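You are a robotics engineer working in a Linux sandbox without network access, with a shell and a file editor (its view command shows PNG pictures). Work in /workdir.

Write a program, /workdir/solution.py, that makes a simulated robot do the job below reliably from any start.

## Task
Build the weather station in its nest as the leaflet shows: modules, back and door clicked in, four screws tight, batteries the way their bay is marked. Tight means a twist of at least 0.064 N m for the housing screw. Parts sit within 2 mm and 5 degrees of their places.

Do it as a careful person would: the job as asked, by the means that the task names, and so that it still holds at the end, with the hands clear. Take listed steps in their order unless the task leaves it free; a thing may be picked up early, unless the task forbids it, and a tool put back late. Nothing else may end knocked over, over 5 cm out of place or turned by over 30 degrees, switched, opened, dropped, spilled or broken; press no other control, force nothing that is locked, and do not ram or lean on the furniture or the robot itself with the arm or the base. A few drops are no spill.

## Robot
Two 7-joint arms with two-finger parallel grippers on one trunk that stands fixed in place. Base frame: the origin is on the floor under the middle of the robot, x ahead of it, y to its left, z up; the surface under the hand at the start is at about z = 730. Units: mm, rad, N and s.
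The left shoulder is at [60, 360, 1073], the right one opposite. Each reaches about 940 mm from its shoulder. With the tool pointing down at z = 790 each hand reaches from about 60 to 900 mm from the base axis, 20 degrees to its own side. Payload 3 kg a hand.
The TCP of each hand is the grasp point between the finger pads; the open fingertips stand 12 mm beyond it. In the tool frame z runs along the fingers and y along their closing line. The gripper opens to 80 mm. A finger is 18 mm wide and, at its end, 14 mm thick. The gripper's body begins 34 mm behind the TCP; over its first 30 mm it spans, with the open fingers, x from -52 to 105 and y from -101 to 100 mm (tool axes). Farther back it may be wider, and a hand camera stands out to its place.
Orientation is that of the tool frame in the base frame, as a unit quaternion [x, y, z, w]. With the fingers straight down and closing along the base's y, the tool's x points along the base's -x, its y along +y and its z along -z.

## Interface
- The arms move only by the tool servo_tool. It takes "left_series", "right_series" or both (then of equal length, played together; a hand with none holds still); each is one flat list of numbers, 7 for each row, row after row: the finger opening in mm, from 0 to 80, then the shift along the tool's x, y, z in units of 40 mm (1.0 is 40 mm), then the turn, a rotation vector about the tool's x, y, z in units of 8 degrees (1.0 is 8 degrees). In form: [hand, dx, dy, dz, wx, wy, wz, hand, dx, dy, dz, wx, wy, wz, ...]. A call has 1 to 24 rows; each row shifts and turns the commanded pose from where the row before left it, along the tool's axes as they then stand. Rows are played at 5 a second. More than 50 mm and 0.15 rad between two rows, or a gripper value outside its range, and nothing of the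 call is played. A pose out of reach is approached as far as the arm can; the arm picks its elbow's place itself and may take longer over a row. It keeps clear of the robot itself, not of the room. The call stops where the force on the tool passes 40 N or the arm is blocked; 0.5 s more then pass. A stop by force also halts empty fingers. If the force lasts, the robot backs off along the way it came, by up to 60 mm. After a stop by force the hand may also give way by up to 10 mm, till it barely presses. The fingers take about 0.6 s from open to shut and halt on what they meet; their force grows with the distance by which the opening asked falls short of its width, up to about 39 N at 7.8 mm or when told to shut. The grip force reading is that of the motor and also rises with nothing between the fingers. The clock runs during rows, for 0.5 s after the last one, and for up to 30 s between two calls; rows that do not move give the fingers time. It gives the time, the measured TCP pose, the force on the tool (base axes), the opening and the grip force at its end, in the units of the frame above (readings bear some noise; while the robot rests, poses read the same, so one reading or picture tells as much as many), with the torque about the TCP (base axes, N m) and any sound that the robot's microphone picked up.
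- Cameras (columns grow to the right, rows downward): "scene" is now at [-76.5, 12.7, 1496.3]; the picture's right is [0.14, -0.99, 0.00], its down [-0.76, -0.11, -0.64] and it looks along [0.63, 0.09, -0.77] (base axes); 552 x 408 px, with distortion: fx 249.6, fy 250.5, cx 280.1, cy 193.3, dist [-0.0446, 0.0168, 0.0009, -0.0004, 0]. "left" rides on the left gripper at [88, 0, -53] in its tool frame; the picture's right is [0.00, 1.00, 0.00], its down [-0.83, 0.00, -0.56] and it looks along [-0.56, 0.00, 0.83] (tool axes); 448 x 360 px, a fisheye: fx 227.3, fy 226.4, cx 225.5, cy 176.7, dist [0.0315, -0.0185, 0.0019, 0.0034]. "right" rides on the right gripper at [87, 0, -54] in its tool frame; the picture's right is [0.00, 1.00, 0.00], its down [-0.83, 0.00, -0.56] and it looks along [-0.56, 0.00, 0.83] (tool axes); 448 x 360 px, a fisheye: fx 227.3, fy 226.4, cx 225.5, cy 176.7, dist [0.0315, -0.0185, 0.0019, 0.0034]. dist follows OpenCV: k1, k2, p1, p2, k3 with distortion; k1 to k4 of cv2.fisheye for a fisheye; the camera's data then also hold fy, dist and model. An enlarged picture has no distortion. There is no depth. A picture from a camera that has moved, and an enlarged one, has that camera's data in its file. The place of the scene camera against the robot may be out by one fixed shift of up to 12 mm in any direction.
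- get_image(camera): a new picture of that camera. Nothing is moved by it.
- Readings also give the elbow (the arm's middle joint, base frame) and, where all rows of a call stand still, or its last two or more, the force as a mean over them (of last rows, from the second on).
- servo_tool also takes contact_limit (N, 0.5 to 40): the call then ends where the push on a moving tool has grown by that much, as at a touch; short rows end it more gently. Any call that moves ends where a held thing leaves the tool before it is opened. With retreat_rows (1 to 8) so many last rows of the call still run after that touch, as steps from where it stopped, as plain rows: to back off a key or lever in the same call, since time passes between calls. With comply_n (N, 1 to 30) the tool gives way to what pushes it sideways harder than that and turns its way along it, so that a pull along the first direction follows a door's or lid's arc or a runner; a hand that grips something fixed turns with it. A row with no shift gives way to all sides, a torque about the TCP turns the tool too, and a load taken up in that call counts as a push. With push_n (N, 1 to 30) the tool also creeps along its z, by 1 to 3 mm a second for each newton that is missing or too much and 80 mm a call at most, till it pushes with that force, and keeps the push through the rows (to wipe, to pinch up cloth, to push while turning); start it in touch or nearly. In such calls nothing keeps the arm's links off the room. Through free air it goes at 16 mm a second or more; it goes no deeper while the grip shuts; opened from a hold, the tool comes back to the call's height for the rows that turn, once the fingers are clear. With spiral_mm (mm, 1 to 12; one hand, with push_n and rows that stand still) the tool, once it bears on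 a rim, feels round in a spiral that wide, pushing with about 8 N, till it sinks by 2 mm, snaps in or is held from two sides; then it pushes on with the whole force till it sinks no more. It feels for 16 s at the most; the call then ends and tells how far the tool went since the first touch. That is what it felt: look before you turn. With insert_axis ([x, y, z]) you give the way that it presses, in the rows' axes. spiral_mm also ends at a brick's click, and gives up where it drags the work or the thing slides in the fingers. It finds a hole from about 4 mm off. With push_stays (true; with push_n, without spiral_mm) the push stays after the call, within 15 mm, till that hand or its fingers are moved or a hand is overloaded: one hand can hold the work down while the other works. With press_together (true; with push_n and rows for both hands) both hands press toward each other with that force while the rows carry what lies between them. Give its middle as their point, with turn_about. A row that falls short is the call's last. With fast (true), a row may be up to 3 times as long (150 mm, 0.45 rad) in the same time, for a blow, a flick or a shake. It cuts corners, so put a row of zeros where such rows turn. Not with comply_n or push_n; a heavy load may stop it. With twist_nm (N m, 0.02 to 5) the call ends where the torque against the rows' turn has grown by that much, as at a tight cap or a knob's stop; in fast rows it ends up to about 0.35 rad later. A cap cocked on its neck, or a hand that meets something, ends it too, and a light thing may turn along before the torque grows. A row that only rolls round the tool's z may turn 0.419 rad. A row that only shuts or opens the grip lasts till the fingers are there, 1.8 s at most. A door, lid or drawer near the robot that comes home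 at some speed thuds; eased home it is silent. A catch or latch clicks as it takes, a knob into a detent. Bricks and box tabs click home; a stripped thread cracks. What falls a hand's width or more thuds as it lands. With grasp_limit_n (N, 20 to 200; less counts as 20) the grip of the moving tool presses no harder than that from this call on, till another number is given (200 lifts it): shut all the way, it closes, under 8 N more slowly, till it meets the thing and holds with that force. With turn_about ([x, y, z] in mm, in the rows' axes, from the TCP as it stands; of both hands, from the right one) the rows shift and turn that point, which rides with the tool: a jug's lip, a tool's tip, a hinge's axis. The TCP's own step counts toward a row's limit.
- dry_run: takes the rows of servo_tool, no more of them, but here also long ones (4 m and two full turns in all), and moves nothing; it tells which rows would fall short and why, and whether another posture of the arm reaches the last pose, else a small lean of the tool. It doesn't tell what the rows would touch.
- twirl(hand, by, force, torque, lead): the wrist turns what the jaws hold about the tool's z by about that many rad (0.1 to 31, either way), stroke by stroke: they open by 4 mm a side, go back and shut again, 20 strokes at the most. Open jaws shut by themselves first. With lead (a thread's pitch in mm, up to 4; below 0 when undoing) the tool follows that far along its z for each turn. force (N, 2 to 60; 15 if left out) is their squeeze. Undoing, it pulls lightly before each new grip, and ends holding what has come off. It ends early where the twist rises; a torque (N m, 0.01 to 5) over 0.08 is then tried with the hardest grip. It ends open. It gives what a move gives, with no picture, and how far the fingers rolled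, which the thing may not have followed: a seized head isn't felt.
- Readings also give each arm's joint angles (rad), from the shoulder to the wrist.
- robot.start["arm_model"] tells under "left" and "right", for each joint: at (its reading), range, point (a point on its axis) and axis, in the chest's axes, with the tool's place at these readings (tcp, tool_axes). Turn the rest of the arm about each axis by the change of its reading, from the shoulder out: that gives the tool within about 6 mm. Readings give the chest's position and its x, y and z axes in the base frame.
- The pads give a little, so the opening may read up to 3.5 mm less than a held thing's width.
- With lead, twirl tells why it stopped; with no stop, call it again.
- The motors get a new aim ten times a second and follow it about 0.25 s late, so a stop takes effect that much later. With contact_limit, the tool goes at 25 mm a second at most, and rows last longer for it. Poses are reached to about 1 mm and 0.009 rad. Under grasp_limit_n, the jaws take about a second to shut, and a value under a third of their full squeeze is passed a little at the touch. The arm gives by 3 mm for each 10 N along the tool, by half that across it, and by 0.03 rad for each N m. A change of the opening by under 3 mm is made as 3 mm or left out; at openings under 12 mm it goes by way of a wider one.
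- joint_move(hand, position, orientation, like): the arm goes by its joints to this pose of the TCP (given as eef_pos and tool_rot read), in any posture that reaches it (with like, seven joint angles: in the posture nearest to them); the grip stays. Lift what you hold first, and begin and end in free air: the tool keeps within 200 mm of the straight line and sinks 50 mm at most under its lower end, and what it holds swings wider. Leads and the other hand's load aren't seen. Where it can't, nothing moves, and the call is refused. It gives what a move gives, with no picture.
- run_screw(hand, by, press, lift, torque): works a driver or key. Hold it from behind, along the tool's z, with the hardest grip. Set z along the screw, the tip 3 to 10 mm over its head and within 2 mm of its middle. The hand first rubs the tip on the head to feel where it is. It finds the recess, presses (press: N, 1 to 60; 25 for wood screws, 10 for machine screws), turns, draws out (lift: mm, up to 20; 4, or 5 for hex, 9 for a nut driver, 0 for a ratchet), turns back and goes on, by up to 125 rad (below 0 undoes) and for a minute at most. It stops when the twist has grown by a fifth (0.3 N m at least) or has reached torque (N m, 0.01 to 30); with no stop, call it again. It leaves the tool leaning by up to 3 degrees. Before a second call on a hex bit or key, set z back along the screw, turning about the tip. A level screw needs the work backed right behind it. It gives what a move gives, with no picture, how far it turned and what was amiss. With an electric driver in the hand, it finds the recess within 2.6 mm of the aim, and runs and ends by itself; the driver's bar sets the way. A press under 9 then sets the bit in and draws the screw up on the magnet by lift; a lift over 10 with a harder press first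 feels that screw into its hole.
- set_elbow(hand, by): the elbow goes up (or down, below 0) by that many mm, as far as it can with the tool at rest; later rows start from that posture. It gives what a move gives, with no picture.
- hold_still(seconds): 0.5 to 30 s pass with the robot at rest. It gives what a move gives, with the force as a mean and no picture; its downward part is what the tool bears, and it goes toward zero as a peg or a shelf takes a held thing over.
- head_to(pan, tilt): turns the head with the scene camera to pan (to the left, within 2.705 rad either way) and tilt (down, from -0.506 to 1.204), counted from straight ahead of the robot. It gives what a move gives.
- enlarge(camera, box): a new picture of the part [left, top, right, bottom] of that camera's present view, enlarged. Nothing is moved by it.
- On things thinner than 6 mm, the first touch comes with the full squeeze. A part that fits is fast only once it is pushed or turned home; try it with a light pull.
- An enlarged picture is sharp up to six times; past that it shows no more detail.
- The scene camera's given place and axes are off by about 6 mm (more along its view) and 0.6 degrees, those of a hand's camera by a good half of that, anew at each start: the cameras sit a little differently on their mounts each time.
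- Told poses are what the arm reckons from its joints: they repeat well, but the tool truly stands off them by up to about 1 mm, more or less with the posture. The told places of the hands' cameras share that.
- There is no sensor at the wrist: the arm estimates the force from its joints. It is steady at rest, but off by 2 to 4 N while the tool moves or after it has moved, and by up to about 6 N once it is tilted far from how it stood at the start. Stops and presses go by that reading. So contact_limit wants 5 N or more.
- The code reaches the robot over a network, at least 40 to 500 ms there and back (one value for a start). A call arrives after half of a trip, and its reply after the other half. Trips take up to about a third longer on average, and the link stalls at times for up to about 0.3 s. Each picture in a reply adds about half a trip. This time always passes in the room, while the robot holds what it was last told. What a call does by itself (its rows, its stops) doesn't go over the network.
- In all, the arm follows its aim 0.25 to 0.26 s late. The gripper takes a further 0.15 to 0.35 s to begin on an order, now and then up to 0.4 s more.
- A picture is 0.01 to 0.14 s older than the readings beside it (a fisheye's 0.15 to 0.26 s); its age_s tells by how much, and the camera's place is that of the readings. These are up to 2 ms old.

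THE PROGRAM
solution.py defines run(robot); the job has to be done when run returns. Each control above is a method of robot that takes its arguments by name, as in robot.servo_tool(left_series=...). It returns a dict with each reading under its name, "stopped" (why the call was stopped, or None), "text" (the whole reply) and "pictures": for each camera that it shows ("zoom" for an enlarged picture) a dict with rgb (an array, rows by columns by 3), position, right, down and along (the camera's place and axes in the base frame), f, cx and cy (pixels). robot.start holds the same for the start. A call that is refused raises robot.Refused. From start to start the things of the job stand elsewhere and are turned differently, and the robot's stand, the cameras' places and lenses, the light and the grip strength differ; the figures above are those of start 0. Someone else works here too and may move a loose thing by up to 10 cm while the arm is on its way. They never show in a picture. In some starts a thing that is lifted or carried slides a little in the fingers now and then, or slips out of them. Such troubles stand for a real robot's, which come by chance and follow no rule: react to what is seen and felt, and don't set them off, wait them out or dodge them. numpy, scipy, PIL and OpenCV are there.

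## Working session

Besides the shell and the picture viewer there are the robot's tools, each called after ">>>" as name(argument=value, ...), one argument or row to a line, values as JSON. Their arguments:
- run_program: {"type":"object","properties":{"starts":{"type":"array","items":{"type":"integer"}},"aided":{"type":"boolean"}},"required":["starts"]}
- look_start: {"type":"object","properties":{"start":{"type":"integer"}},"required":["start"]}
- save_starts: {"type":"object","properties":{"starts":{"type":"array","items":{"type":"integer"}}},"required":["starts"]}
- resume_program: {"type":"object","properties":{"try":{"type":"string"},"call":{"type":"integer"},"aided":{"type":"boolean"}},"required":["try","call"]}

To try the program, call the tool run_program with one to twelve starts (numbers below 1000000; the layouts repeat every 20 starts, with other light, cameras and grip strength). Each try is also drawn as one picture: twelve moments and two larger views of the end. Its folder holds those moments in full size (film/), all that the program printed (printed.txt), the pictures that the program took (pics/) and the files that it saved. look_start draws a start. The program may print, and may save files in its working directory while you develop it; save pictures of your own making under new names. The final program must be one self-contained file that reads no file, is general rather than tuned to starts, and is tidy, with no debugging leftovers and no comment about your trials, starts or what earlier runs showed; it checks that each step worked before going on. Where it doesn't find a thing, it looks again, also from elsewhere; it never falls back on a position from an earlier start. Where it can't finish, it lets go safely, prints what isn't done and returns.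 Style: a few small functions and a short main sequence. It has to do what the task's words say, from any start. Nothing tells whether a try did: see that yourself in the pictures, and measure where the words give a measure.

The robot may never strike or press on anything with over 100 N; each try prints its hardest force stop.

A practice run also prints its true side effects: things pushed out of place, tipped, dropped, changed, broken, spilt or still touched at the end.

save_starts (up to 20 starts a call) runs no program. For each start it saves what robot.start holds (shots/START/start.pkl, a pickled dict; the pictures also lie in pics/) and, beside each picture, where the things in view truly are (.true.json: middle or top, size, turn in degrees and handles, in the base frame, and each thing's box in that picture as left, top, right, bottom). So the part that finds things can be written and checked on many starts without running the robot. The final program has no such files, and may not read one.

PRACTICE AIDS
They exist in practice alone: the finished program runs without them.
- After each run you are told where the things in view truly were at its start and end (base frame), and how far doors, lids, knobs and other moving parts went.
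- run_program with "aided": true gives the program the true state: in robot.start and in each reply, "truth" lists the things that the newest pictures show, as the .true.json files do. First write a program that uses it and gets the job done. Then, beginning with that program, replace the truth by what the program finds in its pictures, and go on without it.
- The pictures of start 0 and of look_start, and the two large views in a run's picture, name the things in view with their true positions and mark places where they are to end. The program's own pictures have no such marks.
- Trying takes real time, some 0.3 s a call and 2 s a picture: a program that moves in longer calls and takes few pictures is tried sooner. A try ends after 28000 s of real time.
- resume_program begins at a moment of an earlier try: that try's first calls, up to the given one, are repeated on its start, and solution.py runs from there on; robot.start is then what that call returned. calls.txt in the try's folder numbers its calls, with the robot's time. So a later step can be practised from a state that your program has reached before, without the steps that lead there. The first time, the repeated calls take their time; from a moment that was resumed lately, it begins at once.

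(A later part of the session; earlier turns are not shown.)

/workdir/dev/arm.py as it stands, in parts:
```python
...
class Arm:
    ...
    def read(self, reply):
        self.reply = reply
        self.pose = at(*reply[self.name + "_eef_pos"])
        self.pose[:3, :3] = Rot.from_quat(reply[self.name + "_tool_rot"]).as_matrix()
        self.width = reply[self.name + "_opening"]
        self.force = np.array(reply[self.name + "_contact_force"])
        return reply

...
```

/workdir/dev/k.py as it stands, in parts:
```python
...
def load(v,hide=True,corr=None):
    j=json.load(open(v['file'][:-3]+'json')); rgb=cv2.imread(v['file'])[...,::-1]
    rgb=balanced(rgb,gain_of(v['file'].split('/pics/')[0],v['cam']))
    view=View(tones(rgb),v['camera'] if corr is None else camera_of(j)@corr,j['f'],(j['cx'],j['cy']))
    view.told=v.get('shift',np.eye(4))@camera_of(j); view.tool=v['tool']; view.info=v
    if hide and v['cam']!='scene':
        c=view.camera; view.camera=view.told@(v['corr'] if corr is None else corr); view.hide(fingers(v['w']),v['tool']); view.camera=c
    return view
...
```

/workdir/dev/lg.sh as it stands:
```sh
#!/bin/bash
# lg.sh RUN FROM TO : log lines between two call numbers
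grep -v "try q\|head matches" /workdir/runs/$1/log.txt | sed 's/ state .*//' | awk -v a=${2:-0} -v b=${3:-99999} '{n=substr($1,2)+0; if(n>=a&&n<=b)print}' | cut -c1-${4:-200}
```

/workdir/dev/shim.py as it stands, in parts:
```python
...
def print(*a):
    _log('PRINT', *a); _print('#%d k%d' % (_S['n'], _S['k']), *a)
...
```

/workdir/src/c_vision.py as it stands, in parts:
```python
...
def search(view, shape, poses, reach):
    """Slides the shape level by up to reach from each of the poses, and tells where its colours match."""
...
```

```bash
cd /workdir && cat > dev/screwstat.py <<'E'
import glob,re,collections
rows=[]
for f in sorted(glob.glob('runs/0[4-7]*/log.txt')):
    k=None; phase=0; L=open(f).read().split('\n')
    for i,l in enumerate(L):
        m=re.search(r'MOUNT (\d+) ',l)
        if m: k=int(m[1]); phase=0
        if k in (8,9,10,11):
            if 'gripped' in l and 'fit' in l: phase=1
            m=re.search(r'lower (\w+) left (-?[\d.]+) err \[(.*?)\].*F \[(.*)\]',l)
            if m and phase==1:
                rows.append((f.split('/')[1],k,l.split()[0],float(m[2]),m[4]))
                if float(m[2])-1.5<3.5: phase=2
h=collections.Counter(round(r[3]*2)/2 for r in rows)
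print(sorted(h.items()))
for r in rows:
    if r[3]>1.6: print(r)
E
python3 dev/screwstat.py | cut -c1-400 | head -90; dev/lg.sh 070_start600 700 800 220
```

```text
[(-1.0, 1), (-0.5, 21), (0.0, 64), (0.5, 49), (1.0, 40), (1.5, 85), (2.0, 96), (2.5, 69), (3.0, 22), (3.5, 3), (4.0, 2), (4.5, 3), (5.0, 4), (5.5, 6), (6.0, 12), (6.5, 8), (7.0, 12), (8.0, 4), (8.5, 8), (9.0, 15), (9.5, 5), (10.0, 6), (11.0, 6), (11.5, 1), (16.0, 8), (16.5, 3), (17.0, 1)]
('052_start203', 8, '#694', 2.2, '-2.4, 1.4, -1.2')
('052_start203', 9, '#776', 3.1, '1.0, -3.2, 5.7')
('052_start203', 9, '#846', 15.9, '-1.3, -3.3, -0.4')
('052_start203', 9, '#852', 15.9, '-1.6, -1.8, 1.0')
('052_start203', 9, '#858', 16.1, '-1.3, -3.8, 0.6')
('052_start203', 9, '#864', 16.0, '1.6, -3.1, 2.8')
('052_start203', 9, '#870', 16.1, '-0.1, -4.6, 1.6')
('052_start203', 9, '#876', 16.0, '1.2, -4.6, 2.4')
('052_start203', 9, '#882', 16.1, '1.7, -3.8, 1.7')
('052_start203', 9, '#930', 16.6, '-0.5, -2.0, 6.2')
('052_start203', 9, '#936', 16.6, '1.0, -2.8, 2.3')
('052_start203', 9, '#942', 16.8, '1.3, -4.2, 2.8')
('052_start203', 9, '#948', 16.5, '-2.5, -3.0, 2.7')
('052_start203', 9, '#954', 16.2, '2.2, -2.6, 3.4')
('052_start207', 8, '#891', 2.4, '-1.2, -1.8, 2.2')
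('052_start207', 9, '#965', 2.4, '1.0, 0.1, 2.3')
('052_start209', 8, '#712', 2.6, '-0.3, 4.7, 0.8')
('052_start209', 9, '#824', 2.1, '-3.0, 0.5, -1.3')
('052_start209', 10, '#922', 2.3, '-3.5, -2.1, 0.8')
('052_start210', 8, '#765', 1.9, '-0.2, 1.8, 3.5')
('052_start210', 9, '#852', 4.8, '-0.2, 1.4, 2.8')
('052_start210', 10, '#912', 2.4, '-0.1, -1.3, 0.2')
('052_start210', 10, '#968', 8.8, '-0.7, 0.9, 1.8')
('052_start210', 10, '#977', 8.7, '-1.7, -0.4, 0.9')
('052_start210', 10, '#986', 8.8, '-0.4, 1.0, -0.2')
('052_start210', 10, '#995', 8.7, '-2.8, -0.5, 3.8')
('052_start210', 10, '#1004', 8.5, '-0.8, -0.8, 3.0')
('052_start210', 10, '#1013', 8.8, '-1.4, 0.2, 1.4')
('052_start210', 10, '#1022', 8.8, '-1.3, -0.2, 0.0')
('052_start210', 10, '#1091', 2.7, '-0.7, 2.9, 2.4')
('052_start210', 11, '#1165', 2.1, '-0.2, 1.4, 2.5')
('052_start219', 8, '#785', 1.7, '-0.4, 0.2, 1.5')
('052_start219', 9, '#880', 6.3, '0.3, -0.2, 0.7')
('052_start219', 9, '#891', 2.0, '-1.2, -1.1, 1.7')
('052_start219', 10, '#978', 2.8, '0.7, -0.1, -0.1')
('052_start219', 11, '#1204', 2.5, '0.1, -0.6, 0.7')
('052_start219', 11, '#1298', 1.7, '-0.6, -1.6, 0.0')
('052_start219', 11, '#1944', 1.9, '-0.9, -2.1, -1.0')
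('053_start203', 9, '#478', 2.3, '-1.2, 1.3, 2.6')
('053_start203', 10, '#590', 2.5, '-1.2, 1.7, 0.6')
('053_start203', 11, '#701', 2.5, '-0.8, -0.1, 0.4')
('053_start207', 8, '#291', 1.8, '1.0, 0.9, 0.8')
('053_start207', 9, '#421', 1.9, '-1.7, -1.4, 3.0')
('053_start207', 10, '#547', 10.9, '-1.0, -1.3, 4.4')
('053_start207', 10, '#556', 10.2, '1.1, -1.8, 4.8')
('053_start207', 10, '#565', 11.1, '1.5, -1.5, 3.2')
('053_start207', 10, '#574', 11.2, '-1.4, 0.5, 5.3')
('053_start207', 10, '#585', 3.6, '-2.3, 1.5, 3.7')
('053_start207', 11, '#950', 1.8, '1.9, 0.7, 0.7')
('053_start209', 8, '#319', 2.1, '1.6, 0.6, 4.0')
('053_start209', 9, '#482', 2.3, '-2.0, 0.7, 1.4')
('053_start209', 10, '#612', 6.6, '0.0, 1.1, 1.0')
('053_start209', 10, '#622', 5.9, '0.5, 1.1, 0.7')
('053_start209', 10, '#843', 3.0, '-1.0, 0.2, 0.3')
('053_start209', 11, '#954', 1.8, '-0.4, 1.1, 2.9')
('053_start210', 8, '#260', 2.3, '-0.6, 0.6, 3.1')
('053_start210', 10, '#531', 10.2, '-0.5, 1.6, 2.2')
('053_start210', 10, '#542', 2.7, '-0.6, 3.9, 2.4')
('053_start210', 11, '#826', 2.3, '-1.1, 0.4, 0.8')
('053_start211', 9, '#450', 2.1, '0.5, 1.8, 2.6')
('053_start211', 10, '#579', 3.2, '1.2, 1.9, 1.3')
('053_start211', 11, '#690', 2.4, '2.4, 4.0, 0.4')
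('053_start219', 9, '#386', 1.7, '0.1, 0.9, 0.8')
('053_start219', 10, '#518', 2.7, '-1.8, -1.5, 0.3')
('053_start219', 11, '#628', 10.1, '-1.6, -1.5, -0.4')
('053_start219', 11, '#639', 2.7, '-0.3, -1.7, 1.9')
('054_start203', 8, '#291', 6.3, '-0.9, 1.0, -0.2')
('054_start203', 8, '#302', 2.1, '-3.3, 0.4, -0.4')
('054_start203', 9, '#401', 1.7, '-0.5, -1.4, -0.4')
('054_start203', 10, '#484', 2.3, '-1.3, -0.3, -0.7')
('054_start203', 11, '#565', 1.9, '-2.6, 0.7, 1.4')
('054_start207', 8, '#290', 1.8, '0.3, 0.0, 2.4')
('054_start207', 11, '#654', 2.2, '1.2, -1.9, -0.3')
('054_start209', 8, '#280', 1.8, '-0.6, -0.3, 3.3')
('054_start209', 9, '#481', 2.6, '-2.0, 0.5, 1.4')
('054_start209', 10, '#785', 2.6, '-2.2, 0.2, 1.1')
('054_start209', 11, '#868', 1.8, '-0.2, 0.9, 1.0')
('054_start210', 8, '#257', 2.3, '-1.6, 0.9, 1.8')
('054_start210', 9, '#338', 5.7, '-1.6, -0.5, -0.4')
('054_start210', 10, '#446', 11.0, '0.0, -0.5, 6.5')
('054_start210', 10, '#457', 3.3, '-2.7, 0.4, 3.0')
('054_start210', 11, '#545', 2.7, '-0.8, 1.8, 0.9')
('054_start211', 10, '#524', 2.3, '0.9, 1.2, 1.1')
('054_start211', 11, '#605', 2.3, '2.0, 2.7, 1.0')
('054_start214', 9, '#372', 2.0, '-2.5, 2.2, 5.5')
('054_start214', 10, '#455', 1.7, '-1.2, 0.3, 0.4')
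('054_start214', 11, '#587', 2.3, '-2.3, 3.6, 0.1')
('054_start216', 8, '#253', 9.1, '-0.6, 0.3, 2.8')
('054_start216', 8, '#262', 9.4, '-0.8, 0.0, 1.9')
#700 856s   fit locate BACK q0.61 moved [-0.3 -0.4  0.5] [ 0.  -0.   0.1] [568.5  75.5 756.4] lean[ 0. -0.] yaw0.2 TRUE d=[ 0.5 -0.4  0.4] yaw-90.0 tilt0
#700 856s  TAKE screw pass left pitch 0 placer right twist 50 stretch 446 open 13 cost 0.5 crowd 0.00
#706 868s   fit take SCREW q0.58 moved [-0.1  0.4 -0. ] [ 0.   0.  -4.8] [465.5  33.2 739.7] lean[50.4 62.2] yaw51.0 TRUE d=[0.6 0.3 0.1] yaw-156.0 tilt80
#718 881s   lower left left 0.2 err [0.2 0.1 0.2] [-0.2 -0.2  0.1] [464.1  34.6 750.3] lean[-0.2 -0.2] yaw-39 F [0.1, -0.7, 2.0]
#719 882s   gripped left screw pass w 1.6 slip [0.2 0.  0.2] [-0.   0.3  0. ]
#721 884s   fit check_load SCREW q0.00 moved [0. 0. 0.] [ 0. -0.  0.]
#721 884s     slip [0.2 0.  0.2] [-0.   0.3  0. ] w 1.6 TRUE d=[-0.4  0.1  0.2] yaw-162.0 tilt80
#733 904s   lower right left -0.0 err [ 0.2  0.4 -0.1] [-0.2 -0.  -0.1] [467.9   6.4 955.8] lean[-10.3  -0. ] yaw89 F [-0.6, 0.5, 1.0]
#734 906s   gripped right screw fit w 6.1 slip [ 0.5  0.  -0.1] [-0.  -0.2  0. ]
#739 917s     joint_move left  [379.2, 519.9, 950.2] F [0.3, -0.5, -1.1] T [-0.09, 0.12, 0.24] 
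#741 919s   fit check_load SCREW q0.52 moved [0.2 0.4 1.1] [-0.1  1.3  0. ]
#741 919s     slip [0.6 0.4 1. ] [-0.1  1.1  0. ] w 6.1 TRUE d=[-0.6  0.9 -1.1] yaw89.0 tilt0
#749 929s   lower right left 4.8 err [0.5 0.3 4.8] [ 0.2 -0.   0.2] [541.6 -19.9 800.5] lean[ 1.3 -0.2] yaw90 F [-0.6, -0.1, 5.2]
#754 939s     servo_tool right  [541.7, -21.0, 794.9] F [-0.5, 1.2, 0.6] T [0.09, 0.17, -0.02] heard: pop
#781 997s MOUNT 9 screw
#784 1004s   hand matches 0.16[485. -34.] 0.14[460. -21.] 0.11[541.  64.] 0.10[465. 197.]
#788 1010s   identify left SCREW s0.16 q0.89 [476.4 -33.2 739.7] lean[10.3 79.4] yaw82.6 TRUE d=[0.2 0.8 0.1] yaw-127.0 tilt80
#790 1016s  TAKE screw shift right pitch 0 placer None twist 60 stretch 461 open 21 cost 2.7 crowd 0.00
#795 1023s   fit take SCREW q0.33 moved [-0.1  0.1 -0. ] [0.  0.  3.6] [476.3 -33.7 739.7] lean[ 5.2 79.9] yaw86.3 TRUE d=[0.1 0.8 0.1] yaw-127.0 tilt80
```

```bash
cd /workdir && sed -i 's/if r\[3\]>1.6: print(r)/if 3.2<r[3]<5.6: print(r)/' dev/screwstat.py && python3 dev/screwstat.py | tail -n +2 | cut -c1-200; echo; cat > dev/turned.py <<'E'
import glob,re,collections
for f in sorted(glob.glob('runs/0[5-7]*/log.txt')):
    out=[]
    for l in open(f):
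        if 'run_screw' in l:
            m=re.search(r'turned: (-?[\d.]+)',l)
            out.append((m[1] if m else '?')+('T' if 'twist has grown' in l else ('x' if 'stopped' in l else '')))
    if out: print(f.split('/')[1],' '.join(out))
E
python3 dev/turned.py
```

```text
('052_start210', 9, '#852', 4.8, '-0.2, 1.4, 2.8')
('053_start207', 10, '#585', 3.6, '-2.3, 1.5, 3.7')
('054_start210', 10, '#457', 3.3, '-2.7, 0.4, 3.0')
('057_start305', 10, '#1266', 3.7, '1.3, 2.9, 2.4')
('057_start308', 8, '#813', 5.3, '2.6, -3.6, 0.6')
('058_start314', 8, '#759', 4.6, '-1.9, 0.3, 3.6')
('060_start414', 8, '#692', 5.4, '-1.1, -1.6, -1.5')
('070_start600', 8, '#749', 4.8, '-0.6, -0.1, 5.2')
('070_start600', 11, '#1066', 4.2, '-0.2, -1.0, 0.6')
('070_start601', 9, '#908', 4.6, '-0.9, -0.4, -1.2')
('070_start603', 9, '#898', 4.7, '1.8, -0.4, 6.1')
('070_start605', 10, '#1193', 4.8, '0.6, 1.0, 4.1')
('070_start606', 8, '#1082', 5.2, '0.5, -2.0, 0.5')
('070_start610', 8, '#740', 3.9, '1.6, -1.0, -0.4')

052_start210 0.0x 0.0x 0.0x 0.0x 0.0x 0.0x 0.0x 0.0x 0.0x 0.698 0.0x 0.0x 0.0x 0.0x 0.0x 9.966x 0.0x 0.0x 0.0x 0.0x 0.0x 0.0x 0.0x 0.0x 5.637x 0.0x 0.0x 0.0x 0.0x 0.0x 0.0x 0.0x 0.0x 0.0x 0.0x 0.0x 0.0x 0.75T 0.0x 0.0x 0.0x 0.0x 1.03 0.0x 0.0x 0.0x 0.0x 0.0x 0.0x 0.0x
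052_start219 9.879 4.206 0.0x 0.0x 0.0x 0.0x 0.0x 0.0x 9.983 8.43x 3.508 0.0T 0.0x 0.0x 0.0x 6.999x 6.824x 0.0x 0.0x 0.0x 0.0x 0.0x 0.0x 0.0x 0.0x 4.381 5.253x 9.966x 9.983 4.224 6.51x 6.493 0.0x 6.475x 5.603x 0.0x 0.0x 0.541 0.0x 5.271 3.508x 0.0x 0.0x 5.637x 0.0x 0.0x 0.0x 0.0x 1.187T 0.0x 0.0x 0.0x 0.0x 0.0x 0.0x 0.0x 8.657x 0.0x 0.0x 7.557x 0.0x 0.0x 0.0x 0.0x 0.0x 4.381 6.144x 9.983 0.0x 0.0x 8.587 0.0x
053_start203 14.731 10.21T 11.502 11.153 1.414T 10.926 0.0x 9.687T 14.975 6.388T
053_start207 0.0x 14.975 4.416T 0.0x
053_start209 14.975 0.087T 8.43 7.732T 10.507 4.067T 14.975 14.975 0.349T
053_start210 5.742x 6.336 0.0x 0.0x 0.0x 0.0x 0.0x 0.0x 0.0x 0.0x 0.0x 0.349x 0.0x
053_start211 14.975 14.975 1.885T 14.975 0.0T 6.493T 8.43 0.89T
053_start219 14.975 5.812T 6.842 14.975 4.503T 14.975 6.685 1.658T 8.43 10.856 7.208x 0.087x 0.0T
054_start203 0.0x 6.423T 9.041T 7.173T 9.18T
054_start207 6.999T 0.0x 5.376T 9.355T 8.814T
054_start209 4.555 0.0x 2.705T 9.948T 8.203T 9.006T
054_start210 9.355T 8.901T 5.986T 9.006T
054_start211 8.831T 9.442T 8.325T 6.423T
054_start214 8.744T 9.18T 9.285T 7.453T
054_start216 8.919T 8.081T 9.163T 9.338T
054_start217 9.18T 9.093T 6.685 0.332T 9.163T
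054_start218 9.18T 8.221T 5.812T 8.57T
054_start219 9.093T 8.639T 9.163T 8.308T
057_start300 5.027T 2.653 5.114T 5.48 0.07T 9.18T
057_start301 9.163T 8.412 0.0T 6.772T 3.665x 5.812T
057_start303 6.685T 9.529T 9.006T 8.988T
057_start304 8.988T 9.268T 9.39T 9.425T
057_start305 6.859T 8.831T 1.745 0.0x 3.63T 6.51T
057_start306 9.163T 6.859T 8.57T 9.163T
057_start307 9.18T 9.076T 9.18T 9.355T
057_start308 9.791T 8.57T 8.657T 9.442T
057_start309 9.006T 8.727T 3.997 5.027T 6.877T
057_start310 6.248T 9.006T 6.772T 9.076T
057_start311 9.355T 8.831T 8.831T 6.423T
058_start312 6.423T 8.203T 9.111T 9.163T
058_start313 9.128T 8.517T 9.512T 5.986 0.087T
058_start314 3.334 2.496T 8.447 0.087T 9.285T 9.006T
058_start315 9.268T 6.423T 8.919T 0.0x 5.969T
058_start316 8.954T 6.266T 8.395T 8.395T
058_start317 8.482T 8.43 5.899T 9.163T 6.423T
058_start318 9.268T 0.0x 6.423T 9.425T 9.18T
058_start319 7.732x 6.231T 9.442T 8.203T 6.999T
058_start322 7.365T 8.273T 7.226T 9.355T
058_start324 6.824T 2.478x 14.975x 4.835T 6.423T 9.355T
058_start325 9.303T 9.006T 6.248T 9.18T
058_start331 7.679T 7.732T 3.508 3.124T 9.006T
059_start334 9.355T 9.041T 5.114 0.087T 7.278T
059_start340 8.43 6.772T 6.248T 9.355T 9.006T
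059_start341 9.355T 7.435T 9.163T 10.577T
059_start342 9.233T 9.163T 9.425T 9.111T
059_start344 9.268T 10.14T 8.727T 6.248T
059_start345 6.423T 6.685T 8.657T 6.004T
059_start349 9.076T 8.814T 8.884T 8.831T
059_start351 8.395T 8.221T 5.131 0.0T 8.57T
059_start353 9.128T 9.18T 9.111T 6.859 0.087T
059_start355 9.704T 9.442T 9.355T 9.093T
060_start346 6.51x 0.0T 8.971T 8.919T 4.66T
060_start348 9.285T 9.076T 9.076T 11.1x 0.0x 0.0x 9.774T
060_start349 9.006T 9.669 0.07T 9.355T 8.622T
060_start400 0.0x 6.493T 8.657T 6.981T 6.353 2.042T
060_start401 3.857 0.087T 2.531x 0.0x 4.73T 7.854T 2.094 2.129T
060_start402 9.355T 9.355T 6.528 0.785T 8.762T
060_start405 6.423T 3.456x 2.094 0.087T 9.18T 8.692T
060_start411 9.18T 8.831T 8.954T 9.529T
060_start413 13.718x 6.44T 0.0x 0.0x 0.0x 0.0x 0.0x 9.355T 6.824T
060_start417 0.0x 5.986T 8.814T 8.762 0.349T 5.986T
065_start512 9.338T 7.994T 9.617T 9.355T
065_start515 8.814T 9.425T 6.423T 0.0x 6.231T
065_start516 9.18T 8.657T 9.18T 9.355T
065_start519 6.685T 9.18T 8.552T 9.076T
065_start521 6.423T 2.461x 0.0x 3.334 0.349T 9.18T 9.355T
065_start524 9.442T 9.268T 3.176 0.0T 9.931T
065_start526 0.0x 0.716 1.187T 9.442T 9.355T 8.203T
070_start600 0.0T 10.647T 6.824T 9.617T
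070_start601 0.0x 6.423T 9.268T 9.18T 6.423T
070_start603 9.25T 6.685T 8.744T 7.156T
070_start604 0.0x 3.595T 9.18T 4.677T 9.076T
070_start605 4.677T 9.268T 8.255T 8.133T
070_start606 6.248T 2.286 1.676T 6.423T 7.871T
070_start607 8.831T 8.186T 9.529T 14.975 7.592T
070_start609 9.18T 9.268T 9.18T 8.395T
070_start610 6.248T 8.36T 8.482T 0.716 0.367 0.0T
070_start613 9.18T 9.18T 1.588x 7.575T 8.36T
070_start617 9.006T 8.657T 8.919T 7.278T
070_start618 6.178 5.986T 10.036T 9.18T 7.714 0.087T
```

```bash
cd /workdir && sed -n '742,760p' runs/070_start600/calls.txt | cut -c1-260; dev/lg.sh 070_start600 1050 1260 220; grep -c "" runs/070_start600/calls.txt; grep -h "heard" runs/0[5-7]*/log.txt | sed 's/.*heard: //' | cut -c1-30 | sort | uniq -c
```

```text
742 921.4 s servo_tool
743 922.4 s servo_tool
744 923.5 s servo_tool
745 924.5 s servo_tool
746 925.5 s servo_tool
747 926.5 s servo_tool
748 927.6 s servo_tool
749 928.7 s servo_tool
750 930.3 s servo_tool
751 932.4 s servo_tool
752 933.4 s servo_tool
753 934.6 s servo_tool
754 939.1 s servo_tool
755 940.3 s servo_tool
756 943.5 s servo_tool
757 944.5 s servo_tool
758 945.7 s servo_tool
759 950.4 s servo_tool
760 951.6 s servo_tool
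#1050 1446s   lower left left -0.1 err [-0.1 -0.3 -0.2] [ 0.4 -0.2  0.4] [474.3  -5.9 955.2] lean[10.5 -0. ] yaw-89 F [-0.1, 0.9, -1.0]
#1051 1447s   gripped left screw fit w 5.9 slip [ 0.3  0.  -0.5] [ 0.  -0.4  0. ]
#1056 1458s     joint_move right  [381.7, -519.5, 949.9] F [-0.6, 0.4, 1.4] T [0.24, 0.1, -0.1] 
#1058 1460s   fit check_load SCREW q0.46 moved [0.  0.1 0.5] [-0.  -1.4 -0. ]
#1058 1460s     slip [ 0.3  0.  -0.5] [ 0.  -0.4  0. ] w 5.9 TRUE d=[ 0.8 -0.4 -0.3] yaw-41.0 tilt0
#1066 1470s   lower left left 4.2 err [-1.3  0.2  2.2] [-0.1  0.4 -0.1] [589.1 186.3 797.3] lean[0.3 0.3] yaw-89 F [-0.2, -1.0, 0.6]
#1101 1547s     joint_move left  [378.3, 518.7, 950.5] F [0.5, -1.1, 0.1] T [0.1, 0.23, 0.21] 
#1103 1550s   hand matches 0.32[417. -14.] 0.11[441.  90.] 0.10[456.  80.] 0.08[379.  -5.]
#1111 1561s   identify right DRIVER s0.00 q0.65 [ 416.5 -110.2  743.6] lean[-86.7   0.7] yaw-169.4 TRUE d=[-0.7  1.2 -3.5] yaw-90.0 tilt0
#1111 1561s   identify right DRIVER s0.32 q0.66 [ 416.4 -110.2  743.7] lean[-86.7   0.7] yaw-170.8 TRUE d=[-0.8  1.2 -3.5] yaw-90.0 tilt0
#1111 1561s  TAKE screwdriver pass right pitch 0 placer left twist 1 stretch 444 open 39 cost 0.6 crowd 0.00
#1120 1572s   fit take DRIVER q0.71 moved [ 0.2 -0.2 -0.2] [ 0.4 -0.7 -0.1] [ 416.4 -110.4  742.7] lean[-86.3   0.8] yaw-171.5 TRUE d=[-0.6  0.9 -3.7] yaw-90.0 tilt0
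#1135 1589s   lower right left 0.3 err [-0.9 -0.5  0.3] [-0.2 -0.1  0.3] [414.9  14.9 751.3] lean[-0.2 -0.1] yaw90 F [-0.2, -0.4, 0.3]
#1136 1591s   gripped right screwdriver pass w 27.4 slip [-0.2  0.   0.5] [-0. -0.  0.]
#1138 1592s   fit check_load DRIVER q0.81 moved [-0.1  0.2  0.7] [ 0.   0.1 -0.1]
#1138 1592s     slip [-0.3  0.3  1.3] [ 0.   0.1 -0.1] w 27.4 TRUE d=[-0.   1.1 -4.5] yaw-90.0 tilt11
#1149 1611s   lower left left -0.3 err [ 0.2  0.7 -0.3] [-0.1 -0.2  0.2] [475.2 -14.  977.9] lean[ 3.6 -0.4] yaw-90 F [0.2, -0.2, 0.9]
#1150 1612s   gripped left screwdriver fit w 31.5 slip [-0.7  0.  -0.3] [-0. -0.  0.]
#1155 1623s     joint_move right  [382.6, -520.9, 950.9] F [-0.7, -0.7, 0.2] T [0.29, 0.16, -0.1] 
#1158 1626s   fit check_load DRIVER q0.62 moved [-0.4  0.1 -0.4] [-0.2 -0.  -0.1]
#1158 1626s     slip [-1.  -0.1 -0.7] [-0.2 -0.  -0.1] w 31.5 TRUE d=[-1.4  4.   1.5] yaw-64.0 tilt86
#1162 1631s   fit locate BACK q0.83 moved [ 0.5 -0.7 -0.5] [ 0.1  0.1 -0.5] [575.2  79.5 756.8] lean[0.1 0.1] yaw0.7 TRUE d=[ 0.2  0.5 -0.2] yaw-89.0 tilt0
#1164 1633s   lower left left 0.1 err [-0.5 -0.1  0.1] [-0.1 -0.1 -0. ] [547.2 -16.4 965.6] lean[-0.1 -0.1] yaw-56 F [0.1, -0.2, -0.8]
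#1165 1656s     run_screw left  [549.3, -17.6, 953.3] F [0.0, -0.3, 1.6] T [0.03, 0.07, 0.08] turned: 0.0 | stopped: the twist has grown
#1165 1656s   DROVE [-28. -96.] aside 0 0 tip in tool axes [-0.5 -0.4  5.1] the twist has grown true [543.0, -20.0, 778.0]
#1169 1661s   fit check_load DRIVER q0.63 moved [-0.1  0.3 -0.4] [-0.4  0.4 -0. ]
#1169 1661s     slip [-1.2 -0.1 -0.7] [-0.4  0.4 -0. ] w 31.5 TRUE d=[-1.7  3.7  0.9] yaw-60.0 tilt87
#1173 1666s   fit locate BACK q0.88 moved [ 1.4 -0.3  0.3] [ 0.1 -0.  -0.7] [576.6  79.2 757.2] lean[0.2 0.1] yaw0.1 TRUE d=[0.6 0.2 0.2] yaw-90.0 tilt0
#1175 1668s   lower left left 0.3 err [-1.   0.7  0.3] [-0.3  0.   0.1] [602.8 -16.8 965.9] lean[-0.3  0. ] yaw-56 F [0.3, -1.0, -0.4]
#1176 1719s     run_screw left  [605.3, -15.8, 956.4] F [0.5, 0.0, 0.3] T [0.12, 0.29, 0.11] heard: snap | turned: 10.647 | stopped: the twist has grown
#1176 1719s   DROVE [ 28. -96.] aside 0 0 tip in tool axes [-0.8  0.6  2.1] the twist has grown true [605.0, -17.0, 777.0]
#1180 1725s   fit check_load DRIVER q0.65 moved [-0.   0.1 -0.5] [-0.2  0.5 -0. ]
#1180 1725s     slip [-1.2 -0.  -0.8] [-0.2  0.5 -0. ] w 31.5 TRUE d=[-2.9  3.   0.8] yaw-40.0 tilt87
#1184 1730s   fit locate BACK q0.18 moved [-0.2  1.6  2.9] [0.  0.  1.4] [576.4  80.8 760.1] lean[0.2 0.1] yaw1.5 TRUE d=[-12.6  -1.2   4.1] yaw-97.0 tilt0
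#1186 1734s     joint_move left  [476.8, 329.3, 949.5] F [1.5, -0.5, -1.8] T [-0.02, 0.44, 0.04] 
#1187 1734s PRINT Trying again: the station is not where it was.
#1190 1736s   fit check_load DRIVER q0.73 moved [-0.2  0.1 -0.2] [-0.1  0.5 -0. ]
#1190 1736s     slip [-1.4 -0.  -0.5] [-0.1  0.5 -0. ] w 31.5 TRUE d=[-3.3  2.   0.3] yaw-36.0 tilt87
#1201 1754s   lower right left -0.0 err [0.4 0.  0. ] [ 0.1 -0.3  0.1] [489.4 -12.3 930.2] lean[90.3  0. ] yaw90 F [-0.1, -4.7, 1.3]
#1202 1755s   gripped right screwdriver pass w 27.5 slip [ 0.1  0.  -0. ] [-0. -0.  0.]
#1214 1775s   lower right left 4.4 err [0.3 0.2 4.6] [-0.1 -0.  -0.3] [418.   15.7 754.4] lean[0.1 9. ] yaw90 F [-3.6, -1.1, 6.9]
#1218 1781s   hand matches 0.28[418. -14.] 0.12[445.  90.] 0.11[525.  48.] 0.10[535.  52.]
#1226 1792s   identify right DRIVER s0.00 q0.70 [ 416.4 -110.2  743.7] lean[-86.8   0.9] yaw-170.3 TRUE d=[-0.6  1.1 -3.6] yaw-90.0 tilt0
#1226 1792s   identify right DRIVER s0.28 q0.69 [ 416.3 -110.2  743.7] lean[-86.8   0.9] yaw-170.4 TRUE d=[-0.6  1.1 -3.6] yaw-90.0 tilt0
#1226 1792s  TAKE screwdriver pass right pitch 0 placer left twist 2 stretch 444 open 39 cost 0.5 crowd 0.00
#1235 1803s   fit take DRIVER q0.74 moved [ 0.3  0.2 -0.6] [0.7 0.3 0.1] [ 416.8 -109.9  741.8] lean[-86.1   0.7] yaw-169.9 TRUE d=[-0.3  1.3 -4.2] yaw-90.0 tilt0
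#1250 1820s   lower right left 0.1 err [ 0.  -0.6  0.1] [-0.1  0.2  0.1] [415.7  15.2 750.7] lean[-0.1  0.2] yaw90 F [-1.6, 0.0, 1.8]
#1251 1822s   gripped right screwdriver pass w 27.4 slip [-0.6  0.  -0.2] [-0.  -0.7  0. ]
#1253 1823s   fit check_load DRIVER q0.86 moved [-0.1  0.3  0.2] [ 0.   0.7 -0. ]
#1253 1823s     slip [-0.5  0.3  0.3] [-0.  0. -0.] w 27.4 TRUE d=[-0.1  1.4 -4.9] yaw-90.0 tilt10
1838
      1 pop
    384 snap
     46 snap | stops so far: 1, the ha
     11 snap | stops so far: 2, the ha
      1 snap | turned: 10.647 | stoppe
      3 thud
      1 thud | stopped in row 13 (left
      1 thud | stopped in row 14 (left
      1 thud | stopped in row 5 (left 
      1 thud | stops so far: 1, the ha
      1 thud, thud
```

```bash
cd /workdir && ls runs/070_start600 | grep -v "^f[0-9]" ; cat runs/070_start600/printed.txt | cut -c1-200 | head -40; python3 - <<'E'
import json,glob
f=sorted(glob.glob('/workdir/shots/*/pics/*scene.true.json'))[0]
for t in json.load(open(f)) if isinstance(json.load(open(f)),list) else json.load(open(f))['things']:
    print({k:v for k,v in t.items() if k not in('box',)})
E
```

```text
calls.txt
film
film.png
keep.pkl
log.txt
pics
printed.txt
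solution.py
#831 k9 Trying again: the station is not where it was.
#1187 k12 Trying again: the station is not where it was.
#1474 k13 Trying again: the battery is not fast in its seat.
#1648 k15 Trying again: the station is not where it was.
#1659 k15 Trying again: the station is not where it was.
#1670 k15 Trying again: the station is not where it was.
#1681 k15 Trying again: the station is not where it was.
#1692 k15 Trying again: the station is not where it was.
#1704 k15 Trying again: the station is not where it was.
#1715 k15 Trying again: the station is not where it was.
#1726 k15 Trying again: the station is not where it was.
#1737 k15 Trying again: the station is not where it was.
#1749 k15 Trying again: the station is not where it was.
#1760 k15 Trying again: the station is not where it was.
#1771 k15 Trying again: the station is not where it was.
#1782 k15 Trying again: the station is not where it was.
#1793 k15 Trying again: the station is not where it was.
#1805 k15 Trying again: the station is not where it was.
#1816 k15 Trying again: the station is not where it was.
#1827 k15 Trying again: the station is not where it was.
#1838 k15 Trying again: the station is not where it was.
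#1838 k15 Stopped, because it went wrong again and again. Not done: centring it.
#1838 k15 real 3064 s, cpu 134 s, sim 2734 s
{'name': 'display glass', 'centre': [466.0, 350.0, 747.0], 'size': [154.0, 50.0, 3.0], 'yaw': -90.0, 'tilt': 0, 'foot_top_z': [746.0, 749.0]}
{'name': 'backlight panel', 'centre': [550.0, 350.0, 747.0], 'size': [154.0, 50.0, 3.0], 'yaw': -90.0, 'tilt': 0, 'foot_top_z': [746.0, 749.0]}
{'name': 'speaker', 'centre': [563.0, -278.0, 745.0], 'size': [26.0, 26.0, 14.0], 'yaw': -109.0, 'tilt': 0, 'foot_top_z': [738.0, 751.0]}
{'name': 'main board', 'centre': [668.0, -195.0, 752.0], 'size': [146.0, 55.0, 12.0], 'yaw': -90.0, 'tilt': 0, 'foot_top_z': [746.0, 758.0]}
{'name': 'key block', 'centre': [606.0, -220.0, 749.0], 'size': [12.0, 40.0, 21.0], 'yaw': 24.0, 'tilt': 0, 'foot_top_z': [738.0, 759.0]}
{'name': 'radio module', 'centre': [673.0, -63.0, 745.0], 'size': [18.0, 30.0, 14.0], 'yaw': -158.0, 'tilt': 0, 'foot_top_z': [738.0, 752.0]}
{'name': 'pressure module', 'centre': [626.0, -79.0, 744.0], 'size': [14.0, 14.0, 12.0], 'yaw': 35.0, 'tilt': 0, 'foot_top_z': [738.0, 750.0]}
{'name': 'station back housing', 'centre': [668.0, 355.0, 750.0], 'size': [235.0, 85.0, 24.0], 'yaw': -90.0, 'tilt': 0, 'foot_top_z': [738.0, 762.0]}
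{'name': 'housing screw', 'centre': [461.0, -21.0, 741.0], 'size': [7.0, 7.0, 16.0], 'yaw': 53.0, 'tilt': 80, 'foot_top_z': [736.0, 746.0]}
{'name': 'housing screw', 'centre': [472.0, 28.0, 741.0], 'size': [7.0, 7.0, 16.0], 'yaw': 149.0, 'tilt': 80, 'foot_top_z': [736.0, 746.0]}
{'name': 'housing screw', 'centre': [484.0, -34.0, 741.0], 'size': [7.0, 7.0, 16.0], 'yaw': 178.0, 'tilt': 80, 'foot_top_z': [736.0, 746.0]}
{'name': 'battery door', 'centre': [483.0, -160.0, 749.0], 'size': [59.0, 38.0, 6.0], 'yaw': -90.0, 'tilt': 0, 'foot_top_z': [746.0, 751.0]}
{'name': 'black and copper battery', 'centre': [477.0, -90.0, 745.0], 'size': [50.0, 14.0, 14.0], 'yaw': 123.0, 'tilt': 0, 'foot_top_z': [738.0, 752.0]}
{'name': 'black and copper battery', 'centre': [619.0, -320.0, 745.0], 'size': [50.0, 14.0, 14.0], 'yaw': 78.0, 'tilt': 0, 'foot_top_z': [738.0, 752.0]}
{'name': 'screw rack', 'centre': [468.0, 150.0, 743.0], 'size': [24.0, 128.0, 11.0], 'yaw': 0.0, 'tilt': 0, 'foot_top_z': [738.0, 749.0]}
{'name': 'glass rest', 'centre': [508.0, 350.0, 742.0], 'size': [98.0, 150.0, 8.0], 'yaw': -90.0, 'tilt': 0, 'foot_top_z': [738.0, 746.0]}
```

```bash
cd /workdir && for r in runs/0[5-7]*/; do if grep -q CENTRED $r/log.txt 2>/dev/null; then echo $(basename $r) $(grep -h "fit locate" $r/log.txt | awk '{print}' | sed -n 's/.*\(FRONT\|BACK\|BOARD\) q[0-9.]* moved \[\([^]]*\)\].*/\2/p' | awk '{d=sqrt($1*$1+$2*$2); if(d>m)m=d} END{printf "maxmove %.1f", m}') $(grep -c "station is not where" $r/log.txt) $(grep CENTRED $r/log.txt | cut -d' ' -f3-); fi; done
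```

```text
065_start512 maxmove 1.7 0 CENTRED [-0.3 -0.7 0.6]
065_start515 maxmove 1.5 0 CENTRED [-0.2 -0.9 0.1]
065_start516 maxmove 1.2 0 CENTRED [-0.5 0.8 -0. ]
065_start519 maxmove 1.2 0 CENTRED [-0.4 -0.7 0.4]
065_start524 maxmove 1.1 0 CENTRED [-0.4 -0. -0.2]
069_start513 maxmove 2.9 0 CENTRED [0.2 0.7 0.1]
069_start526 maxmove 1.4 0 CENTRED [-0.4 -1. -0.1]
070_start601 maxmove 1.3 0 CENTRED [ 0.4 -0.5 0.1]
070_start603 maxmove 1.8 0 CENTRED [ 0.1 -1.3 0. ]
070_start604 maxmove 1.2 0 CENTRED [-0. -1.6 0.2]
070_start605 maxmove 1.2 0 CENTRED [ 0. -0.9 0.2]
070_start606 maxmove 0.9 0 CENTRED [ 0.2 -0.8 0.1]
070_start607 maxmove 1.1 0 CENTRED [-0.5 -0.5 0.1]
070_start609 maxmove 1.2 0 CENTRED [-0. 0.6 0.3]
070_start610 maxmove 1.6 0 CENTRED [ 0.6 -0.3 0. ]
070_start613 maxmove 0.9 0 CENTRED [-0.4 0.1 0.3]
070_start617 maxmove 1.2 0 CENTRED [-0.8 -0.8 0.2]
```

```bash
cd /workdir && dev/lg.sh 070_start600 781 850 200 | grep -v "hand matches"; dev/lg.sh 070_start600 1590 1680 220; python3 - <<'E'
import json,glob
f=sorted(glob.glob('/workdir/shots/*/pics/*scene.true.json'))[0]
d=json.load(open(f))
print(f,[t['name'] for t in d])
E
cat truth.txt | head -30 | cut -c1-200
```

```text
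#781 997s MOUNT 9 screw
#788 1010s   identify left SCREW s0.16 q0.89 [476.4 -33.2 739.7] lean[10.3 79.4] yaw82.6 TRUE d=[0.2 0.8 0.1] yaw-127.0 tilt80
#790 1016s  TAKE screw shift right pitch 0 placer None twist 60 stretch 461 open 21 cost 2.7 crowd 0.00
#795 1023s   fit take SCREW q0.33 moved [-0.1  0.1 -0. ] [0.  0.  3.6] [476.3 -33.7 739.7] lean[ 5.2 79.9] yaw86.3 TRUE d=[0.1 0.8 0.1] yaw-127.0 tilt80
#807 1037s   lower right left 0.6 err [-0.  -0.1  0.6] [-0.4 -0.3 -0.3] [484.4 -34.9 751.6] lean[-0.4 -0.3] yaw26 F [-0.3, 0.7, 1.0]
#808 1038s   gripped right screw shift w 6.1 slip [-0.   0.   0.7] [ 0.   0.1 -0. ]
#810 1040s   fit check_load SCREW q0.24 moved [ 0.  0. -0.] [ 0.  -0.3 -0.1]
#810 1040s     slip [-0.   0.   0.7] [ 0.   0.1 -0. ] w 6.1 TRUE d=[-0.8  0.3  0.3] yaw-118.0 tilt82
#817 1049s   lower right left 0.5 err [ 0.1 -0.2  0.5] [-0.3  0.1 -0.2] [ 569.2 -124.7  751.6] lean[-0.2  0. ] yaw70 F [-0.9, 0.6, 3.0]
#825 1063s   identify right SCREW s0.39 q1.50 [465.4 -13.9 739.7] lean[ 61.7 -51.1] yaw-39.7 TRUE d=[-0.6  0.   0.1] yaw109.0 tilt80
#825 1063s   identify right SCREW s0.36 q0.89 [461.9 -16.4 745.7] lean[ 62.5 -49.9] yaw-38.6 TRUE d=[-4.  -2.5  6.1] yaw109.0 tilt80
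#825 1063s   identify right SCREW s0.15 q0.70 [456.6 -23.9 754. ] lean[ 89.6 156. ] yaw126.4 TRUE d=[-4.4 -3.9  5. ] yaw109.0 tilt80
#829 1069s   fit locate BACK q0.19 moved [ 4.6  3.4 -2.7] [ 0.2 -0.  -2.9] [573.1  78.9 753.7] lean[ 0.2 -0.1] yaw-2.8 TRUE d=[-1.  -1.1 -3.3] yaw-88.0 tilt0
#831 1074s PRINT Trying again: the station is not where it was.
#831 1074s MOUNT 9 screw
#837 1086s   identify right SCREW s0.00 q1.36 [465.4 -13.9 739.7] lean[ 61.3 -51.6] yaw-40.1 TRUE d=[-0.7  0.1  0.1] yaw109.0 tilt80
#837 1086s   identify right SCREW s0.42 q1.51 [465.4 -13.9 739.7] lean[ 61.2 -51.6] yaw-40.1 TRUE d=[-0.7  0.1  0.1] yaw109.0 tilt80
#837 1086s   identify right SCREW s0.23 q0.79 [457.1 -23.8 754. ] lean[105.  146.1] yaw99.5 TRUE d=[-3.9 -3.8  5. ] yaw109.0 tilt80
#837 1086s   identify right SCREW s0.27 q0.78 [456.4 -24.1 730. ] lean[-0. -0.] yaw9.8 TRUE d=[-4.6 -4.1 -3. ] yaw109.0 tilt80
#841 1092s   fit locate BACK q0.85 moved [-6.9 -1.9  0.8] [-0.2  0.   2. ] [574.5  80.  757.3] lean[-0.1 -0. ] yaw2.2 TRUE d=[0.5 0.1 0.3] yaw-88.0 tilt0
#841 1092s  TAKE screw pass left pitch 0 placer right twist 43 stretch 478 open 13 cost 0.6 crowd 0.00
#847 1104s   fit take SCREW q0.57 moved [ 0.2 -0.  -0. ] [ 0.  -0.   7.8] [464.7 -13.2 739.7] lean[ 67.6 -42.9] yaw-32.4 TRUE d=[-0.5  0.1  0.1] yaw109.0 tilt80
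#1590 2384s   fit check_load DOOR q0.96 moved [-0.1  0.1  0.6] [-0.  -1.9 -0. ]
#1590 2384s     slip [-0.7  0.1  0.5] [-0.   0.2 -0. ] w 1.8 TRUE d=[ 0.7 -0.5 -0.1] yaw-81.0 tilt1
#1598 2393s   lower left left 1.8 err [-0.3 -0.2  1.9] [0.2 0.  0.1] [596.1 149.  794.4] lean[-0.1  0.2] yaw-96 F [1.1, 0.2, 0.2]
#1609 2408s   lower left left 1.7 err [ 0.1 -0.6  1.8] [ 0.4  0.3 -0. ] [596.5 147.8 797.4] lean[0.4 0.4] yaw-6 F [0.1, -0.5, 0.1]
#1610 2410s     servo_tool left 8 [597.1, 147.5, 796.9] F [-0.9, -0.4, 8.2] T [0.07, 0.27, 0.09] 
#1611 2412s     servo_tool left 14 [597.4, 147.6, 796.7] F [-2.5, -0.9, 14.5] T [0.08, 0.3, 0.13] 
#1612 2413s     servo_tool left 20 [597.1, 147.9, 795.6] F [-1.5, -0.2, 21.3] T [0.13, 0.15, 0.18] heard: snap
#1623 2427s   fit locate BACK q0.82 moved [ 0.3 -0.4 -0. ] [-0.1 -0.   0.1] [589.4  81.8 755.9] lean[-0.1  0.1] yaw-6.1 TRUE d=[ 0.5 -0.2 -0.1] yaw-96.0 tilt0
#1634 2440s   lower left left -0.3 err [-0.2  0.3 -0.3] [-0.  -0.1  0.4] [590.3  92.  777.6] lean[-0.2  0. ] yaw-96 F [-1.5, -0.6, -1.0]
#1646 2454s   fit locate BACK q0.09 moved [-2.  -2.7 -1.1] [-0.4 -0.1  0.2] [587.4  79.  754.8] lean[-0.6  0. ] yaw-5.9 TRUE d=[18.4  4.1 -1.2] yaw-91.0 tilt0
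#1648 2458s PRINT Trying again: the station is not where it was.
#1657 2470s   fit locate BACK q0.12 moved [ 0.4 -2.3  1.9] [-0.6  0.2 -1.6] [576.8  79.3 757.8] lean[-0.7  0.4] yaw-3.8 TRUE d=[7.9 4.5 1.8] yaw-91.0 tilt0
#1659 2475s PRINT Trying again: the station is not where it was.
#1668 2486s   fit locate BACK q0.21 moved [-0.6 -5.   1.1] [-0.2  0.3 -2.3] [575.9  76.7 757. ] lean[-0.3  0.4] yaw-4.4 TRUE d=[6.9 1.8 1. ] yaw-91.0 tilt0
#1670 2490s PRINT Trying again: the station is not where it was.
#1679 2502s   fit locate BACK q0.18 moved [-0.4 -4.3  0.8] [-0.3  0.2 -2.3] [576.1  77.4 756.7] lean[-0.4  0.3] yaw-4.4 TRUE d=[7.1 2.5 0.7] yaw-91.0 tilt0
--- 0 [489.7, 234.4, 992.0] [504.7, -178.3, 1046.6] [0.145, 0.874] [-0.2, 0.1, 1073.2]
    backlight panel [550.0, 350.0, 747.0] [154.0, 50.0, 3.0] -90.0 0 
    battery door [483.0, -160.0, 749.0] [59.0, 38.0, 6.0] -90.0 0 
    black and copper battery [477.0, -90.0, 745.0] [50.0, 14.0, 14.0] 123.0 0 
    black and copper battery [619.0, -320.0, 745.0] [50.0, 14.0, 14.0] 78.0 0 
    display glass [466.0, 350.0, 747.0] [154.0, 50.0, 3.0] -90.0 0 
    glass rest [508.0, 350.0, 742.0] [98.0, 150.0, 8.0] -90.0 0 
    housing screw [461.0, -21.0, 741.0] [7.0, 7.0, 16.0] 53.0 80 
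    housing screw [472.0, 28.0, 741.0] [7.0, 7.0, 16.0] 149.0 80 
    housing screw [484.0, -34.0, 741.0] [7.0, 7.0, 16.0] 178.0 80 
    key block [606.0, -220.0, 749.0] [12.0, 40.0, 21.0] 24.0 0 
    main board [668.0, -195.0, 752.0] [146.0, 55.0, 12.0] -90.0 0 
    pressure module [626.0, -79.0, 744.0] [14.0, 14.0, 12.0] 35.0 0 
    radio module [673.0, -63.0, 745.0] [18.0, 30.0, 14.0] -158.0 0 
    screw rack [468.0, 150.0, 743.0] [24.0, 128.0, 11.0] 0.0 0 
    speaker [563.0, -278.0, 745.0] [26.0, 26.0, 14.0] -109.0 0 
    station back housing [668.0, 355.0, 750.0] [235.0, 85.0, 24.0] -90.0 0 
--- 1 [598.3, 273.7, 1088.5] [566.7, -189.3, 1053.5] [0.059, 0.833] [-0.1, -0.1, 1073.2]
    backlight panel [600.0, 350.0, 747.0]  -90.0 0 
    battery cradle [523.0, -265.0, 742.0] [40.0, 68.0, 8.0] -90.0 0 
    battery door [533.0, -160.0, 749.0]  -90.0 0 
    black and copper battery [603.0, -329.0, 745.0]  155.0 0 
    black and copper battery [725.0, -62.0, 745.0]  65.0 0 
    circuit board rest [718.0, -195.0, 742.0]  -90.0 0 
    cover rest [533.0, -160.0, 742.0]  -90.0 0 
    display glass [516.0, 350.0, 747.0]  -90.0 0 
    glass rest [558.0, 350.0, 742.0]  -90.0 0 
    housing screw [518.0, 201.0, 750.0]  -90.0 0 
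    key block [623.0, -225.0, 749.0]  -90.0 0 
    main board [718.0, -195.0, 752.0]  -90.0 0 Traceback (most recent call last):
  File "<stdin>", line 4, in <module>
TypeError: string indices must be integers, not 'str'
```

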